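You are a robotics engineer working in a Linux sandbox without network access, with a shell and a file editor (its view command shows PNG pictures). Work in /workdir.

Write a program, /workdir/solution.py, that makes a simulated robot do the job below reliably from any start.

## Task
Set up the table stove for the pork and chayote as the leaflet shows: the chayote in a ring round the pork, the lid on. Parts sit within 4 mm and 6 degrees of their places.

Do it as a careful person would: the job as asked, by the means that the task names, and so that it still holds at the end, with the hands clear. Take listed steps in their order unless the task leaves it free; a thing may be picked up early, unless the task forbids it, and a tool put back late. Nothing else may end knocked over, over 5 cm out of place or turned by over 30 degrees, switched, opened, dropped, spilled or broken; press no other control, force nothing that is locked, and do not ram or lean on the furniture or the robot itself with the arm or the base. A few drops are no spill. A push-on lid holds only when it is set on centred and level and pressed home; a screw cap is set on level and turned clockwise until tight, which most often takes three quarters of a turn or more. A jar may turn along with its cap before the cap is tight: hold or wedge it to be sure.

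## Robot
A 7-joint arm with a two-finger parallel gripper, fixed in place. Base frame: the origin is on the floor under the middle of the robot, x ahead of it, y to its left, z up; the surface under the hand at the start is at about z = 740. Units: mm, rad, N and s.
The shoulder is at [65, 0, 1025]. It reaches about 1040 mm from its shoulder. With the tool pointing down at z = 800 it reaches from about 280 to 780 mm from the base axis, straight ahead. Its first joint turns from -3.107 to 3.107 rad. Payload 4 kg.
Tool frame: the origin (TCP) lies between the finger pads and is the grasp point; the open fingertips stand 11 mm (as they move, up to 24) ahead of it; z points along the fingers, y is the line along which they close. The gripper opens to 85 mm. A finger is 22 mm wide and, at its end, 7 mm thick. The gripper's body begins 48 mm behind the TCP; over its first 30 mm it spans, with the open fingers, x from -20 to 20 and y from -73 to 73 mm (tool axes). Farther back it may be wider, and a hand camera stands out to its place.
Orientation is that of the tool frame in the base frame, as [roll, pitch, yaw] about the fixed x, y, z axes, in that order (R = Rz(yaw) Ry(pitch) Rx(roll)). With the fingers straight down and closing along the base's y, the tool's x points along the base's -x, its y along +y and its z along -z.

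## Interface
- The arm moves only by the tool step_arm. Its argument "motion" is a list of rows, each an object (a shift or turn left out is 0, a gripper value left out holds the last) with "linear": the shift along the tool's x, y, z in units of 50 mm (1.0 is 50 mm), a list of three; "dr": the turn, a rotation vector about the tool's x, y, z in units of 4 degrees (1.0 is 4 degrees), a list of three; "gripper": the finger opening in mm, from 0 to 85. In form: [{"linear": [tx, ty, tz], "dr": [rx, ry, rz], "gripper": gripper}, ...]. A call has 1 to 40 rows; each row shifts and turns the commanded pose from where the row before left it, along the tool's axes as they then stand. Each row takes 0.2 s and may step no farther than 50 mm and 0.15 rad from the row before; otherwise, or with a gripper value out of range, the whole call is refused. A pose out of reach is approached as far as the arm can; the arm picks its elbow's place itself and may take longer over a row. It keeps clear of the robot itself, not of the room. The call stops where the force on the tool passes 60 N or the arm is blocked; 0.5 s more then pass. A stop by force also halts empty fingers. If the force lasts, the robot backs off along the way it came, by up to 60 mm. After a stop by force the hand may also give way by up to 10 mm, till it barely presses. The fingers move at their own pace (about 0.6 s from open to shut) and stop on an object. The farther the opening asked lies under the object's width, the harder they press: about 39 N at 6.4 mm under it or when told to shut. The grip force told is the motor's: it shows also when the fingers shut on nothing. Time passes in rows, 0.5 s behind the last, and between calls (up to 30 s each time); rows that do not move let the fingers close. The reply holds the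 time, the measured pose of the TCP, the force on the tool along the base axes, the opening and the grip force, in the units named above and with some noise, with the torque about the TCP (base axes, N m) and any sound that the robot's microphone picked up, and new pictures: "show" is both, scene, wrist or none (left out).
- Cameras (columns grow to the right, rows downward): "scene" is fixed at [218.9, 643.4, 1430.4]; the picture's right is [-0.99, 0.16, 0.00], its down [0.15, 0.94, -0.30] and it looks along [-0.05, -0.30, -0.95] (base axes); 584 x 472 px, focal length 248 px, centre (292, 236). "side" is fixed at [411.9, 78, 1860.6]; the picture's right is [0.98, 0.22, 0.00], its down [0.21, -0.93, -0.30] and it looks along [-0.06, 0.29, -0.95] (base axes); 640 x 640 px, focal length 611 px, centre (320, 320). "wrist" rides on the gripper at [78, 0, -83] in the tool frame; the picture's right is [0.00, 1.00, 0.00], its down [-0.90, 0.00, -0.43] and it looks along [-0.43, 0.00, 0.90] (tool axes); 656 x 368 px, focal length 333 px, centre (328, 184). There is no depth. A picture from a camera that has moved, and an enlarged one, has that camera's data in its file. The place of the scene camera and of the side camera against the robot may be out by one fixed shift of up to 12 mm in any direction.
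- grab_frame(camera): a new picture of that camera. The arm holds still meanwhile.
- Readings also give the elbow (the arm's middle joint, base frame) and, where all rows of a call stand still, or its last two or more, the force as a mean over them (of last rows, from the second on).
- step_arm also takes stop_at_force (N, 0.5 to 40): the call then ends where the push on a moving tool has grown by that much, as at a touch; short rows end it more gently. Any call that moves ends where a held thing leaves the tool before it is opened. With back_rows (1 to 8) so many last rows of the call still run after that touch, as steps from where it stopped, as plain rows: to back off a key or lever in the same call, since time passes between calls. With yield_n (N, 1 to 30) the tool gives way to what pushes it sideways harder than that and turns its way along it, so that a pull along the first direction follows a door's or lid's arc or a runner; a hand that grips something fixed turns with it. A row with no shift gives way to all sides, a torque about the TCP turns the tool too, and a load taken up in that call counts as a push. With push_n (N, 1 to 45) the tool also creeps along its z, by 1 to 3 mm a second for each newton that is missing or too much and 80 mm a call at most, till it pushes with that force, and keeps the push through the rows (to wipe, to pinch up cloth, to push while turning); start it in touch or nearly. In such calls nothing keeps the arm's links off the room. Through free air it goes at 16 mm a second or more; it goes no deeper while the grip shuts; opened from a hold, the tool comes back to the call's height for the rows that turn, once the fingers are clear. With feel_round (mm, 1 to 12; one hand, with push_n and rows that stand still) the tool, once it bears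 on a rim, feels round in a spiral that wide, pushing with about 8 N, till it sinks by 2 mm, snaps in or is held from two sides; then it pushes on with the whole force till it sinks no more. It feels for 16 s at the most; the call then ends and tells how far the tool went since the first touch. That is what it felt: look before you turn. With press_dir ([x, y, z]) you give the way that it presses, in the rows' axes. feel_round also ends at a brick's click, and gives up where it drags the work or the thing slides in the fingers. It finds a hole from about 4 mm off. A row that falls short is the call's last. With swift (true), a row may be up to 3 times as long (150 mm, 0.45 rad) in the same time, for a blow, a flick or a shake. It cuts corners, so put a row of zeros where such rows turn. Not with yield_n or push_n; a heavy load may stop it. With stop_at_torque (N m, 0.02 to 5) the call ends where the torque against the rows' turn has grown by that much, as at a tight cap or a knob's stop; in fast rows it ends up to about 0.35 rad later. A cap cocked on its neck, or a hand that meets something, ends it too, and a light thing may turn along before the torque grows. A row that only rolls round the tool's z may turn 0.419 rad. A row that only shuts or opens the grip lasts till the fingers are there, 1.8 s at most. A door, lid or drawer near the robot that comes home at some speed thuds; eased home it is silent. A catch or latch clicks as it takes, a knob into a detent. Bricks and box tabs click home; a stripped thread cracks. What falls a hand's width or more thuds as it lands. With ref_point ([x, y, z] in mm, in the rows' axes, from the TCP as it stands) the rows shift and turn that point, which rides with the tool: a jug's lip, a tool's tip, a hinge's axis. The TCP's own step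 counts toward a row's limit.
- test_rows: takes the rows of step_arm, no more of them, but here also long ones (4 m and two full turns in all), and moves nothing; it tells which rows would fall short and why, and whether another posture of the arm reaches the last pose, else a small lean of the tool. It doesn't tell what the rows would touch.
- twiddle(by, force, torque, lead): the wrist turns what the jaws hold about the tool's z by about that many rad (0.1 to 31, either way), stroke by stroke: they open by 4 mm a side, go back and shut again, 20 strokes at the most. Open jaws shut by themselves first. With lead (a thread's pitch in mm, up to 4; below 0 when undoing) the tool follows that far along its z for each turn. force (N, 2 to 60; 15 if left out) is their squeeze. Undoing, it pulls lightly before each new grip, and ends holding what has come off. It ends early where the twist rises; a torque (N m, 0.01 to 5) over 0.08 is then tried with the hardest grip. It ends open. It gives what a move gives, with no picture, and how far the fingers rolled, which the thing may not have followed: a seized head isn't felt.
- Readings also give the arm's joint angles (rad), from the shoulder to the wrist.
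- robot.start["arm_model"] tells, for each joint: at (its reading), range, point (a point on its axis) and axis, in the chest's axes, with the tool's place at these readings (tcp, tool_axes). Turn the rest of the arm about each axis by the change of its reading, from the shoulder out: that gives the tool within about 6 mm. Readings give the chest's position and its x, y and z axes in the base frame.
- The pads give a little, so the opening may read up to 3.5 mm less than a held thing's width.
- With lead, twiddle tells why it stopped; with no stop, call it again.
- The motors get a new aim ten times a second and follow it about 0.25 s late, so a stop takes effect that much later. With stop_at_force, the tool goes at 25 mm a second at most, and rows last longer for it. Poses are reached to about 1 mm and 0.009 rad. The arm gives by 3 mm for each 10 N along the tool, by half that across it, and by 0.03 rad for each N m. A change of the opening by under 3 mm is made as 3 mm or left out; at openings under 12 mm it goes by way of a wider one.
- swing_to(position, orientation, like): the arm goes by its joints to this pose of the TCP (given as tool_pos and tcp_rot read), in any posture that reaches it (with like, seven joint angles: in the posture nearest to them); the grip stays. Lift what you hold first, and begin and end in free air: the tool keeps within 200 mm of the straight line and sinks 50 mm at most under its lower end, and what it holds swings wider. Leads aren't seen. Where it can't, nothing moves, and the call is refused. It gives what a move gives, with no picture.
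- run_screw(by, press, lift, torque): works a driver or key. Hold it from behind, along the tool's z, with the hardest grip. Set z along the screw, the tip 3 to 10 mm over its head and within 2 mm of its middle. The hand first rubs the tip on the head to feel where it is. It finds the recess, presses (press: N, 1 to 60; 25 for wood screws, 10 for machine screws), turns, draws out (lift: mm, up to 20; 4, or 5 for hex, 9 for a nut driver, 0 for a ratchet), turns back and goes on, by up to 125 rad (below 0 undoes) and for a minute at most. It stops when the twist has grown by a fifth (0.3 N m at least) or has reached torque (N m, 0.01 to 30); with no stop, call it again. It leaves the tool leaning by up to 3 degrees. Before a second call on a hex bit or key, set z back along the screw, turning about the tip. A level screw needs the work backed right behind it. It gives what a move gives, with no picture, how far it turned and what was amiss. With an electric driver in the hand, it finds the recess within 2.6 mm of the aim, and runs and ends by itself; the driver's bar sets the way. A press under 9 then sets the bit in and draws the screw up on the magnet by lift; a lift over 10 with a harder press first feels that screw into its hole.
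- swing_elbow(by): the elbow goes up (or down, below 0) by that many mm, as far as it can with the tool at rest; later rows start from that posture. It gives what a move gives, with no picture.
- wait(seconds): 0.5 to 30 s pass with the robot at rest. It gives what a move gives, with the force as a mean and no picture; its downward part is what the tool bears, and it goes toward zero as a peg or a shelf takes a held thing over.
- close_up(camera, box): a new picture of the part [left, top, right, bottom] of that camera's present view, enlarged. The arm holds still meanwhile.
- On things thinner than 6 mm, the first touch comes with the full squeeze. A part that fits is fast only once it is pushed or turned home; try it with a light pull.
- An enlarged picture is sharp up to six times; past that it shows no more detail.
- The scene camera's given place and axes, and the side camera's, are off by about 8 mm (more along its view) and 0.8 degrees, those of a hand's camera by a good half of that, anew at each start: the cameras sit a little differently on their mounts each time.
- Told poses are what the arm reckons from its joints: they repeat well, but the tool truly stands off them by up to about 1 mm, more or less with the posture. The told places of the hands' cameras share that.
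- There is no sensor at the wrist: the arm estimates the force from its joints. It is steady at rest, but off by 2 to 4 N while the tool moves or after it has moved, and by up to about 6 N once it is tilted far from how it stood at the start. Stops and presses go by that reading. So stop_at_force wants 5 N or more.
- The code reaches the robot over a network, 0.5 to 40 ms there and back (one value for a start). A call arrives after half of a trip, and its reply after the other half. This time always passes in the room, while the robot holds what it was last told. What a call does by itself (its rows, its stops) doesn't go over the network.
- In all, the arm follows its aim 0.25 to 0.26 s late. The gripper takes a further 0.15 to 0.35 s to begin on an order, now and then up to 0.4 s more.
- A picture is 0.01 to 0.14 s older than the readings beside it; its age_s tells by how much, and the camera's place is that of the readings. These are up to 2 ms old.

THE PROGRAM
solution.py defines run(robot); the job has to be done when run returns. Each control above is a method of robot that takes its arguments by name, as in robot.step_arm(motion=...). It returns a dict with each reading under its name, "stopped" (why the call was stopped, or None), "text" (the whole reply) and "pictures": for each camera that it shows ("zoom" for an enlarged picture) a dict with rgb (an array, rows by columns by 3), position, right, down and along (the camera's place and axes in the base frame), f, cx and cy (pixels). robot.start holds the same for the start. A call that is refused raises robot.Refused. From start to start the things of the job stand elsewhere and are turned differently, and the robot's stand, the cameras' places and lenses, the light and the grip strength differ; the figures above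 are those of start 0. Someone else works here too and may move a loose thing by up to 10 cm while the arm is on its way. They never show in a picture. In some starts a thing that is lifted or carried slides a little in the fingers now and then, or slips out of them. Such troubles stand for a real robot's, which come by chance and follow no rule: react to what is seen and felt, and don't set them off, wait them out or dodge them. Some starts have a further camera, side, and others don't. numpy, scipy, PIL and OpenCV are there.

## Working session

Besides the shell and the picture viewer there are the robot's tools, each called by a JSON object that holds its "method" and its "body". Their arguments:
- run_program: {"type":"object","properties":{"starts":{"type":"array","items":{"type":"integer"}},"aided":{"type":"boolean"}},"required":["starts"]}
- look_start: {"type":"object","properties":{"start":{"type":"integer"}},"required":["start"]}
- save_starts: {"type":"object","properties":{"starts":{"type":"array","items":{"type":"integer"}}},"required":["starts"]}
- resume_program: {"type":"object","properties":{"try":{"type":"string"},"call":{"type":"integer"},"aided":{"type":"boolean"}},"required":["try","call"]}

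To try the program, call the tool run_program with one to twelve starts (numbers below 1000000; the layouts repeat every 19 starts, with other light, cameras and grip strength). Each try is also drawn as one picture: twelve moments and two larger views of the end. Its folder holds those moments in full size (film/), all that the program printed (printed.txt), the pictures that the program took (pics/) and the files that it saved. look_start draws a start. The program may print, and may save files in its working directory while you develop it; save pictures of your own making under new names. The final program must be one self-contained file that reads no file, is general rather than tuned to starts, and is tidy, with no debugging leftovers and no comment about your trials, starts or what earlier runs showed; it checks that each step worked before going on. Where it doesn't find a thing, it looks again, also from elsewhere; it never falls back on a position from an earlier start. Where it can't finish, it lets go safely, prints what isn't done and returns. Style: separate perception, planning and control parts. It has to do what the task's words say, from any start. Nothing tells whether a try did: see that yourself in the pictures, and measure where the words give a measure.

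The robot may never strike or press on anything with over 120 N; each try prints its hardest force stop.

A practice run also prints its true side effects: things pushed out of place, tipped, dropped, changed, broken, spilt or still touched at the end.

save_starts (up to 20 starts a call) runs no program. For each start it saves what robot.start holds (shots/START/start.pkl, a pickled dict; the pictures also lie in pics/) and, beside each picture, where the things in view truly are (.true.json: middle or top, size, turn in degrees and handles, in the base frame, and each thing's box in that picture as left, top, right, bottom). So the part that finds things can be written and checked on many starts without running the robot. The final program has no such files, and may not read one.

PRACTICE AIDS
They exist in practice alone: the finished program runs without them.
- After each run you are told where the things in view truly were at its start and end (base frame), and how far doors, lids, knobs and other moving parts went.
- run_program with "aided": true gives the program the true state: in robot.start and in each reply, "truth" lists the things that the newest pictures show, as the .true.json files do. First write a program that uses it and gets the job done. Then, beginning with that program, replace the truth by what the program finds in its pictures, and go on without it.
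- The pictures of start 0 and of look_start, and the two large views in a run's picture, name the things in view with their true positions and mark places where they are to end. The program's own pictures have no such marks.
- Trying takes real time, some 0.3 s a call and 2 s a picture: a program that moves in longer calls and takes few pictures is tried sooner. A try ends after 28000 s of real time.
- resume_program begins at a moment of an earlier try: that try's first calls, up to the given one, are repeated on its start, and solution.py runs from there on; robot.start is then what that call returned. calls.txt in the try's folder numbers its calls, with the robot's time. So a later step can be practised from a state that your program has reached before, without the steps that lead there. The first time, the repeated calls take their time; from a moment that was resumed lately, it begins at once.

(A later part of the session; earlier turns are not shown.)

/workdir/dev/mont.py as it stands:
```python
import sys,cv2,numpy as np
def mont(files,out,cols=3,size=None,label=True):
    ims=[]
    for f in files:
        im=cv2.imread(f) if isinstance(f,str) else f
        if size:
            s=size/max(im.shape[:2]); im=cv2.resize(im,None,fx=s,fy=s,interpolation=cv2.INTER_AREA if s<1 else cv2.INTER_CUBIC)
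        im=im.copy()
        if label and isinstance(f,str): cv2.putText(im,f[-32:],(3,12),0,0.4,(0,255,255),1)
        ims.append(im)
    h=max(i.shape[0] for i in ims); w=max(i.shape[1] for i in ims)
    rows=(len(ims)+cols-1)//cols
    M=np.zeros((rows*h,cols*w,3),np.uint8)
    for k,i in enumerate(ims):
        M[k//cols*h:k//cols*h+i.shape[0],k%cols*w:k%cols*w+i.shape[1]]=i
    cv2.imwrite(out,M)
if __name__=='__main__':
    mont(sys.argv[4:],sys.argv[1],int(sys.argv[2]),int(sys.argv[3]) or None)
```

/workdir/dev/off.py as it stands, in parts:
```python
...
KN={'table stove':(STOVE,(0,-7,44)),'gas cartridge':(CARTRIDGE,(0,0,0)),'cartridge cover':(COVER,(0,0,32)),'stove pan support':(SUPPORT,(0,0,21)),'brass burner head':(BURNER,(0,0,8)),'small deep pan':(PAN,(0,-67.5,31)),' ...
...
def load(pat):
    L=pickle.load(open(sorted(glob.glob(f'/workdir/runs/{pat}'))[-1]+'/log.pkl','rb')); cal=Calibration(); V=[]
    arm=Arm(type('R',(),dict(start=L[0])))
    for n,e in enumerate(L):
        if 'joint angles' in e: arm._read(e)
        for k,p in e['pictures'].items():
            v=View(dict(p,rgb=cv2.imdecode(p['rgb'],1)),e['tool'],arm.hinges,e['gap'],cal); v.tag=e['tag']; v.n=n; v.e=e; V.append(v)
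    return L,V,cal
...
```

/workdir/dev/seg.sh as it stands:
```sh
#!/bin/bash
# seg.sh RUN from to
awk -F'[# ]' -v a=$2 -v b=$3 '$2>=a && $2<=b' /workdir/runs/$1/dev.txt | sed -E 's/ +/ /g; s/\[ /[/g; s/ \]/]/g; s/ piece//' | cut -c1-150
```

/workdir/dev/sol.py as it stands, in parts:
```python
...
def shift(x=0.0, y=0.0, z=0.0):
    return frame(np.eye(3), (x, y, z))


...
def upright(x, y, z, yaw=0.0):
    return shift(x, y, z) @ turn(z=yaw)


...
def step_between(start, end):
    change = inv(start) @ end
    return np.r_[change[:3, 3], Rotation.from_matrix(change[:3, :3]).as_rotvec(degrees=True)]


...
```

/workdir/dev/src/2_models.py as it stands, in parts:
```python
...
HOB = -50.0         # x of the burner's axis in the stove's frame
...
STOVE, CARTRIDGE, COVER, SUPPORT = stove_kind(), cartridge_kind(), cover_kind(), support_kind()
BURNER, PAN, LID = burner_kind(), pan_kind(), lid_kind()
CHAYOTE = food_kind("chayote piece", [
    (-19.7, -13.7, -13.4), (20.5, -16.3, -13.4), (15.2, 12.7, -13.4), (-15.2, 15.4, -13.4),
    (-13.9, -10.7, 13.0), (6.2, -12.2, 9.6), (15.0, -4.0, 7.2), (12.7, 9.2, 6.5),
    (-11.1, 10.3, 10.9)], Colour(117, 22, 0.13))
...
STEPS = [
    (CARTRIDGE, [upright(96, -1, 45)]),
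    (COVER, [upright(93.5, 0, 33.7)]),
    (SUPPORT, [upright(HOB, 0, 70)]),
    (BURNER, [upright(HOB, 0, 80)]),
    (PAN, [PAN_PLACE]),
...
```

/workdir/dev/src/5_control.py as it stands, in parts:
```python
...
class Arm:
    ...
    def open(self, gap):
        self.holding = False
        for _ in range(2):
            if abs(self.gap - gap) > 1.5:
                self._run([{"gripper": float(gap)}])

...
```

```bash
cd /workdir/dev; ls ../runs/019_start44 ../runs/019_start55; cat ../runs/019_start55/printed.txt | head; ./seg.sh 019_start55 118 170; ./seg.sh 019_start44 580 640; cat off.py
```

```text
../runs/019_start44:
calls.txt
dev.txt
film
film.png
log.pkl
pics
printed.txt
solution.py

../runs/019_start55:
calls.txt
dev.txt
film
film.png
log.pkl
pics
printed.txt
solution.py
#124 inspect cartridge cover [73] [380.1 -377.1 749.5] y-89.2 t0.0 ERR [-0.2 -0.4 -0.5] yaw -0.2 tilt 0/0
#124 TRANSFER cartridge cover cost 0.1/0.0 w 14.0 open 38 lean 0/0 reach 522/532 [19. 0. 77.2] 55.0
#128 glance cartrid 0.95 [0. 0.7 0.7 -0.3 -0. 0.1]
#130 glance cartrid 0.93 [-0.8 0.6 -0. 0.3 0.8 -0.3]
#131 close 0.0 -> 13.9 26.2
#133 !! transfer raised Slipped() stopped in row 18: the held thing left the tool; the commanded pose is now the measured one 0.0 20.9
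#136 !! search cartridge cover [549.9 -67.6 927.8]
#142 find_part cartridge cover 0.92 [535.7 -73.6 767.1] y-96.7 t11.6 ERR [0.9 -0.1 0.4] yaw 0.3 tilt 12/12
#148 inspect cartridge cover [88] [535.8 -73.8 767.4] y-96.7 t11.7 ERR [1. -0.2 0.7] yaw 0.2 tilt 12/12
#148 TRANSFER cartridge cover cost 1.2/0.0 w 14.0 open 38 lean 12/0 reach 426/532 [19. 0. 77.2] 55.0
#151 glance cartrid 0.93 [0.1 -0.3 0. 0.6 -0. -0.]
#153 glance cartrid 0.91 [0. 0.8 -0.3 0.6 0.4 -0.1]
#154 close 0.0 -> 13.9 26.1
#157 glance cartrid 0.80 [-0.6 0.4 -0.3 -0.3 0.4 -0.5]
#157 put change [0.9 -0. -0.8 -0.1 -0.1 -0.] hold ERR [0.6 -0.6 0.3] yaw -0.1 tilt 1/1
#160 set_down [0.2 0.2 1.] 13.9 25.7 [0.3, -0.1, 0.6]
#169 stands stove 0.83 [-0.3 -0.1 0. 0. 0. -0.1]
#169 inspect cartridge cover [82] [574.8 2. 773.6] y-90.0 t0.0 ERR [0.8 -0.4 -0.4] yaw -0.1 tilt 0/0
#169 => misfit 0.6 0.1 [-0.5 0.3 0.5] ERR [0.8 -0.4 -0.4] yaw -0.1 tilt 0/0 [82] 
#581 find_food chayote 0.73 [409.2 536.5 871.9] y92.4 t0.0 ERR [-1. -0.4 0.9] yaw 0.4 tilt 0/0
#581 find_food chayote 0.71 [293.5 578.5 871.5] y-135.3 t0.0 ERR [0.3 0.5 0.5] yaw -0.2 tilt 0/0
#581 find_food pork 0.72 [315.4 539.1 865.6] y-103.9 t0.0 ERR [0.2 0.2 -0.4] yaw 0.1 tilt 0/0
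#581 stands pan 0.62 [0.3 -0.7 -0. -0. -0. -0.1]
#581 => misfit 0.5 0.4 [-0.2 -0.4 0.8] ERR [34.6 -31.8 0.1] yaw 120.4 tilt 0/0 [75, 80, 81, 73, 73, 85, 71, 74, 69, 66, 75] 
#587 inspect lid [89] [582.8 265.1 749.8] y-0.0 t0.0 
#587 TRANSFER lid cost 0.0/0.0 w 35.5 open 55 lean 0/0 reach 594/654 [-0. 0. 58.3] 55.0
#591 glance lid 0.93 [-0. 0. 0.5 -0. -0. -0.]
#593 glance lid 0.88 [-0.1 -0.1 0.2 0. 0. 0.]
#594 close 0.0 -> 35.6 35.3
#595 !! transfer raised Slipped() stopped in row 7: the held thing left the tool; the commanded pose is now the measured one 0.0 28.8
#598 !! search lid [582.3 264.9 863.4]
#604 find_part lid 0.93 [582. 264.7 749.6] y-0.0 t0.3 
#610 inspect lid [93] [581.8 264.6 749.8] y-0.0 t0.0 
#610 TRANSFER lid cost 0.0/0.0 w 35.5 open 55 lean 0/0 reach 592/654 [-0. 0. 58.3] 55.0
#613 glance lid 0.92 [0. -0.2 0. 0. -0. 0.]
#615 glance lid 0.84 [0.1 -0.2 0.1 0. 0. 0.]
#616 close 0.0 -> 35.6 35.5
#619 glance lid 0.84 [0.1 -0.3 0.1 0.1 -0. 0.]
#619 put change [0.2 0.1 -0.4 0.2 0.1 0.] hold 
#622 set_down [0.7 0.7 0.] 35.6 35.9 [0.4, 0.5, -2.2]
#631 stands stove 0.68 [0.3 -0.2 -0. -0. -0. -0.]
#631 inspect lid [80] [343. 534.6 907.9] y46.9 t0.5 
#631 => misfit 1.5 0.5 [-0.1 1.5 0.1] [80] 
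#631 END t 1281.0 cpu 173 pics 210
"""offline helpers"""
import glob,time,pickle
from sol import *
from mont import mont
np.set_printoptions(suppress=True,precision=1,linewidth=190)
KN={'table stove':(STOVE,(0,-7,44)),'gas cartridge':(CARTRIDGE,(0,0,0)),'cartridge cover':(COVER,(0,0,32)),'stove pan support':(SUPPORT,(0,0,21)),'brass burner head':(BURNER,(0,0,8)),'small deep pan':(PAN,(0,-67.5,31)),'raw chayote piece':(CHAYOTE,(0,0,0)),'pork collar piece':(PORK,(0,0,0))}
def terr(kind,pose,truth):
    c=[(norm(apply(pose,KN[t['name']][1])-t['centre']),i) for i,t in enumerate(truth) if t['name'] in KN and KN[t['name']][0] is kind]
    if not c: return 'no truth'
    t=truth[min(c)[1]]; d=apply(pose,KN[t['name']][1])-t['centre']; p=kind.period
    return 'd=%s yaw %.1f tilt %.0f/%d'%(d.round(1),(heading(pose[:,0])-t['yaw']+p/2)%p-p/2,tilt(pose),t['tilt'])
def load(pat):
    L=pickle.load(open(sorted(glob.glob(f'/workdir/runs/{pat}'))[-1]+'/log.pkl','rb')); cal=Calibration(); V=[]
    arm=Arm(type('R',(),dict(start=L[0])))
    for n,e in enumerate(L):
        if 'joint angles' in e: arm._read(e)
        for k,p in e['pictures'].items():
            v=View(dict(p,rgb=cv2.imdecode(p['rgb'],1)),e['tool'],arm.hinges,e['gap'],cal); v.tag=e['tag']; v.n=n; v.e=e; V.append(v)
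    return L,V,cal
def draw(v,items,crop=None):
    im=v.rgb[...,::-1].copy(); s=1; lo=np.zeros(2)
    if crop:
        u=v.project(apply(items[0][1],items[0][0].body.corners)); u=np.clip(u,0,v.size); lo=u.min(0)-15; s=crop/((u.max(0)+15-lo).max())
        im=cv2.warpAffine(im,np.array([[s,0,-lo[0]*s],[0,s,-lo[1]*s]]),(crop,crop),flags=cv2.INTER_CUBIC)
    for kind,pose in items:
        eye=apply(inv(pose),v.eye); P,_=kind.outline.facing(eye); P=P[~kind.body.hides(P,eye,-.6)]
        for p in (v.project(apply(pose,P))-lo)*s:
            if abs(p).max()<5000: cv2.circle(im,(int(round(p[0])),int(round(p[1]))),1 if crop else 0,(0,0,255),-1)
    return im
KINDS={k.name:k for k in (STOVE,CARTRIDGE,COVER,SUPPORT,BURNER,PAN,LID,CHAYOTE,PORK)}
def scene_at(L,n,cal=None):
    while 'scene' not in L[n]: n-=1
    sc=Scene(); sc.things=[Thing(KINDS[k],p,pl) for k,p,pl in L[n]['scene']]; sc.level_spots=L[n]['spots']
    if cal is not None: cal.seat,cal.gains,cal.zeros=(*L[n]['cal'],np.zeros(5))[:3]
    return sc
def ps(p): return 'None' if p is None else '%s y%.1f t%.1f'%(p[:3,3].round(1),heading(p[:,0]),tilt(p))
def nearest(sc,kind,p): return min(sc.all(kind),key=lambda t:norm(t.origin[:len(p)]-p))
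```

```bash
cd /workdir/dev && cat > bias.py <<'E'
import sys
from off import *
A=[];B=[]
for d in sorted(sum([glob.glob('/workdir/runs/%s*'%a) for a in sys.argv[1:]],[])):
    L=pickle.load(open(d+'/log.pkl','rb')); tr=[e['truth'] for e in L if e.get('truth') and e['truth'][0]['name']=='table stove']
    tr=max(tr[-3:],key=len); P={}
    for t in tr:
        if t['name'] in KN: k,c=KN[t['name']]; P.setdefault(k,[]).append(upright(*t['centre'],t['yaw'])@shift(*-np.array(c)))
    sc=[e['scene'] for e in L if 'scene' in e][-1]
    st=[p for n,p,_ in sc if n=='stove'][0]; pan=[p for n,p,_ in sc if n=='pan'][0]
    print(d[-11:], 'pan true',step_between(P[STOVE][0]@upright(HOB,0,112),P[PAN][0])[[0,1,5]],'est',step_between(st@upright(HOB,0,112),pan)[[0,1,5]], 'burner true', step_between(P[STOVE][0]@upright(HOB,0,80),P[BURNER][0])[[0,1]])
    a=[];b=[]
    for g in dict(STEPS)[CHAYOTE]:
        s=min((step_between(P[STOVE][0]@g,p) for p in P[CHAYOTE]),key=lambda s:norm(s[:3]))
        e=min((step_between(st@g,p) for n,p,_ in sc if n[:4]=='chay'),key=lambda s:norm(s[:3]))
        a.append(np.r_[s[[0,1,5]],(g[:3,:3]@s[:3])[:2]]); b.append(np.r_[e[[0,1,5]],(g[:3,:3]@e[:3])[:2]])
    a=np.array(a);b=np.array(b);A.append(a);B.append(b)
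    print('   true mean (tang,in,yaw,sx,sy)',a.mean(0),'sd',a.std(0),'| est',b.mean(0),b.std(0))
A=np.array(A);B=np.array(B)
print('true by place\n',A.mean(0).T,'\nsd\n',A.std(0).T); print('est by place\n',B.mean(0).T,'\nsd\n',B.std(0).T)
E
python bias.py 018 019; python - <<'E'
import pickle
L=pickle.load(open('/workdir/runs/019_start41/log.pkl','rb'))
tr=[e['truth'] for e in L if e.get('truth')][-1]
print(tr[:7])
E
```

```text
018_start14 pan true [  1.3  -0.4 -50. ] est [  1.4   0.8 -50.7] burner true [0.5 0.1]
   true mean (tang,in,yaw,sx,sy) [ 0.6  0.8 -0.7  1.5  0.2] sd [1.2 1.3 2.  1.3 0.4] | est [-0.   1.3 -0.8  0.9  0.2] [0.8 0.9 2.  1.4 0.6]
018_start34 pan true [ -0.1   0.8 -50. ] est [ -0.6   1.7 -49.8] burner true [0.7 0.3]
   true mean (tang,in,yaw,sx,sy) [ 0.5 -0.  -0.5  0.1  1.3] sd [1.3 1.  0.5 0.8 0.7] | est [-0.   0.4 -0.3 -0.2  0.9] [1.  0.9 0.6 0.7 0.7]
018_start35 pan true [  0.7  -0.6 -50. ] est [  1.5  -0.5 -50.7] burner true [0. 0.]
   true mean (tang,in,yaw,sx,sy) [ 0.3  1.3 -1.5  0.8 -0.5] sd [0.8 0.7 0.5 0.9 1.2] | est [-0.1  1.7 -1.5  0.5 -0.4] [0.6 0.6 0.6 1.3 1.2]
/018_start5 pan true [ -1.5   0.  -50. ] est [ -0.5  -0.1 -49.8] burner true [0.1 0.6]
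   true mean (tang,in,yaw,sx,sy) [-0.1  1.6 -1.6 -0.8  0.3] sd [0.9 0.5 0.5 1.3 1.1] | est [ 0.1  1.9 -0.6 -0.7  0.1] [0.8 0.5 0.5 1.4 1.4]
019_start38 pan true [ -0.7   1.3 -50. ] est [ -0.6   0.5 -50. ] burner true [0.3 0.9]
   true mean (tang,in,yaw,sx,sy) [ 0.3  0.6 -0.7 -0.3  0.9] sd [0.6 1.3 0.7 1.2 0.5] | est [ 0.2  0.9  0.1 -0.7  0.4] [0.6 1.3 0.7 1.4 0.7]
019_start41 pan true [ -0.3   2.4 -50. ] est [  0.6   1.7 -50. ] burner true [0. 1.]
   true mean (tang,in,yaw,sx,sy) [-0.4  1.2 -1.4  0.5  1.9] sd [1.5 1.5 0.7 1.1 1. ] | est [-0.2  1.7 -0.7  0.4  1.2] [1.  1.1 0.5 1.3 1.3]
019_start42 pan true [  0.7   1.4 -50. ] est [  1.    0.8 -50.3] burner true [-0.8  1. ]
   true mean (tang,in,yaw,sx,sy) [ 0.6  0.7 -1.4  0.   1.4] sd [1.  1.2 0.7 0.9 0.6] | est [ 0.4  0.9 -0.7  0.4  0.6] [0.6 0.8 0.7 0.9 0.8]
019_start44 pan true [  2.2   0.8 -51. ] est [  1.5   1.3 -50.3] burner true [0.7 0.4]
   true mean (tang,in,yaw,sx,sy) [ 0.3  0.3 -1.2  1.7  1.8] sd [1.5 2.2 0.8 0.8 1. ] | est [ 0.3  0.6 -0.8  0.7  0.6] [0.6 1.2 0.9 0.7 0.9]
019_start47 pan true [  2.1  -0.6 -51. ] est [  1.9  -0.  -50.2] burner true [0.  1.1]
   true mean (tang,in,yaw,sx,sy) [-0.3  1.2 -1.9  1.2  0.8] sd [0.6 1.7 1.3 1.2 1.1] | est [-0.1  1.6 -0.7  1.  -0.2] [0.5 1.2 0.9 1.3 1.2]
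019_start49 pan true [ -0.8   0.7 -51. ] est [ -0.5   1.3 -50.4] burner true [0.6 1.2]
   true mean (tang,in,yaw,sx,sy) [-0.6  0.5 -1.1  0.2  0.7] sd [1.2 0.6 1.3 0.8 1.2] | est [-0.2  1.  -0.3 -0.6  0.5] [1.1 0.9 1.3 1.  1.1]
019_start50 pan true [ -0.2  -0.  -50. ] est [  0.1   0.7 -49.8] burner true [0.4 0.6]
   true mean (tang,in,yaw,sx,sy) [-0.1  1.2 -1.6  0.3  0.7] sd [0.9 0.6 0.5 1.1 0.8] | est [-0.   1.5 -1.  -0.3  0.6] [0.7 0.5 0.5 1.3 1. ]
019_start51 pan true [  1.4  -0.9 -51. ] est [  1.2  -0.6 -50.4] burner true [-0.1  0.2]
   true mean (tang,in,yaw,sx,sy) [-0.1  1.1 -2.2  0.5 -0.4] sd [0.8 1.  0.7 1.2 0.9] | est [ 0.3  1.3 -1.8  0.7 -0.3] [0.8 0.9 1.  1.3 1.1]
019_start55 pan true [ -1.3   0.4 -50. ] est [ -0.7   1.7 -49.7] burner true [0. 0.]
   true mean (tang,in,yaw,sx,sy) [ 0.5  1.2 -1.4 -0.4  0.6] sd [0.7 1.  0.7 1.2 1.1] | est [ 0.   1.5 -0.6 -0.4  1. ] [1.1 1.  1.3 1.3 1.2]
019_start56 pan true [  0.9   0.7 -50. ] est [  1.9   0.4 -50.3] burner true [0.1 0.3]
   true mean (tang,in,yaw,sx,sy) [-0.4  0.5 -1.6  0.5  0.6] sd [0.8 0.9 1.  0.9 0.7] | est [-0.6  0.8 -1.1  0.4  0.2] [0.6 0.7 1.  1.1 0.7]
true by place
 [[-0.  -0.9  0.6 -0.7  0.7 -0.1  0.8  0.3]
 [-0.1  0.7  0.2  1.9  0.4  1.4  1.   1.5]
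 [-1.1 -1.8 -1.2 -2.  -1.  -0.9 -1.5 -1.3]
 [ 0.   1.2 -0.6  1.9 -0.4  1.  -0.1  0.3]
 [ 0.1  0.2  0.3  0.7  0.7  1.1  1.2  1.5]] 
sd
 [[1.  1.  0.6 1.1 1.  1.  0.7 0.9]
 [1.2 1.3 1.2 0.9 1.1 1.  0.8 1.1]
 [1.  0.9 1.  0.5 0.9 1.3 0.9 1. ]
 [1.  1.2 0.8 0.9 1.1 1.  0.8 0.9]
 [1.2 1.1 1.  1.1 1.  1.1 0.7 1.1]]
est by place
 [[ 0.1 -0.6  0.4 -0.4  0.3 -0.2  0.3  0. ]
 [ 0.4  1.1  1.1  2.   1.1  1.4  1.2  1.5]
 [-0.5 -1.1 -0.4 -1.4 -0.9 -0.6 -0.9 -0.3]
 [-0.1  1.2 -1.1  2.  -1.1  0.9 -0.6  0. ]
 [-0.4 -0.4 -0.5  0.4  0.3  1.2  1.1  1.5]] 
sd
 [[0.7 0.8 0.6 1.  0.8 0.9 0.6 0.6]
 [0.9 1.3 0.9 0.7 0.9 1.  0.8 0.9]
 [1.2 0.8 1.  0.5 1.1 1.5 1.  1. ]
 [0.7 1.2 0.8 0.7 0.9 0.9 0.7 0.6]
 [0.9 0.9 0.7 1.  0.8 1.  0.7 0.9]]
[{'name': 'table stove', 'centre': [568.0, 111.0, 784.0], 'size': [285.0, 199.0, 88.0], 'yaw': -90.0, 'tilt': 0, 'foot_top_z': [740.0, 828.0]}, {'name': 'gas cartridge', 'centre': [575.0, 16.0, 785.0], 'size': [66.0, 131.0, 66.0], 'yaw': -90.0, 'tilt': 3, 'foot_top_z': [750.0, 820.0]}, {'name': 'cartridge cover', 'centre': [575.0, 17.0, 806.0], 'size': [98.0, 185.0, 64.0], 'yaw': -91.0, 'tilt': 0, 'foot_top_z': [774.0, 838.0]}, {'name': 'stove pan support', 'centre': [576.0, 161.0, 831.0], 'size': [142.0, 142.0, 42.0], 'yaw': 0.0, 'tilt': 0, 'foot_top_z': [810.0, 852.0]}, {'name': 'brass burner head', 'centre': [576.0, 161.0, 828.0], 'size': [55.0, 55.0, 16.0], 'yaw': 146.0, 'tilt': 0, 'foot_top_z': [820.0, 836.0]}, {'name': 'small deep pan', 'centre': [534.0, 213.0, 883.0], 'size': [220.0, 355.0, 62.0], 'yaw': -140.0, 'tilt': 0, 'foot_top_z': [852.0, 914.0]}, {'name': 'raw chayote piece', 'centre': [625.0, 207.0, 871.0], 'size': [42.0, 33.0, 28.0], 'yaw': 134.0, 'tilt': 0, 'foot_top_z': [857.0, 885.0]}]
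```

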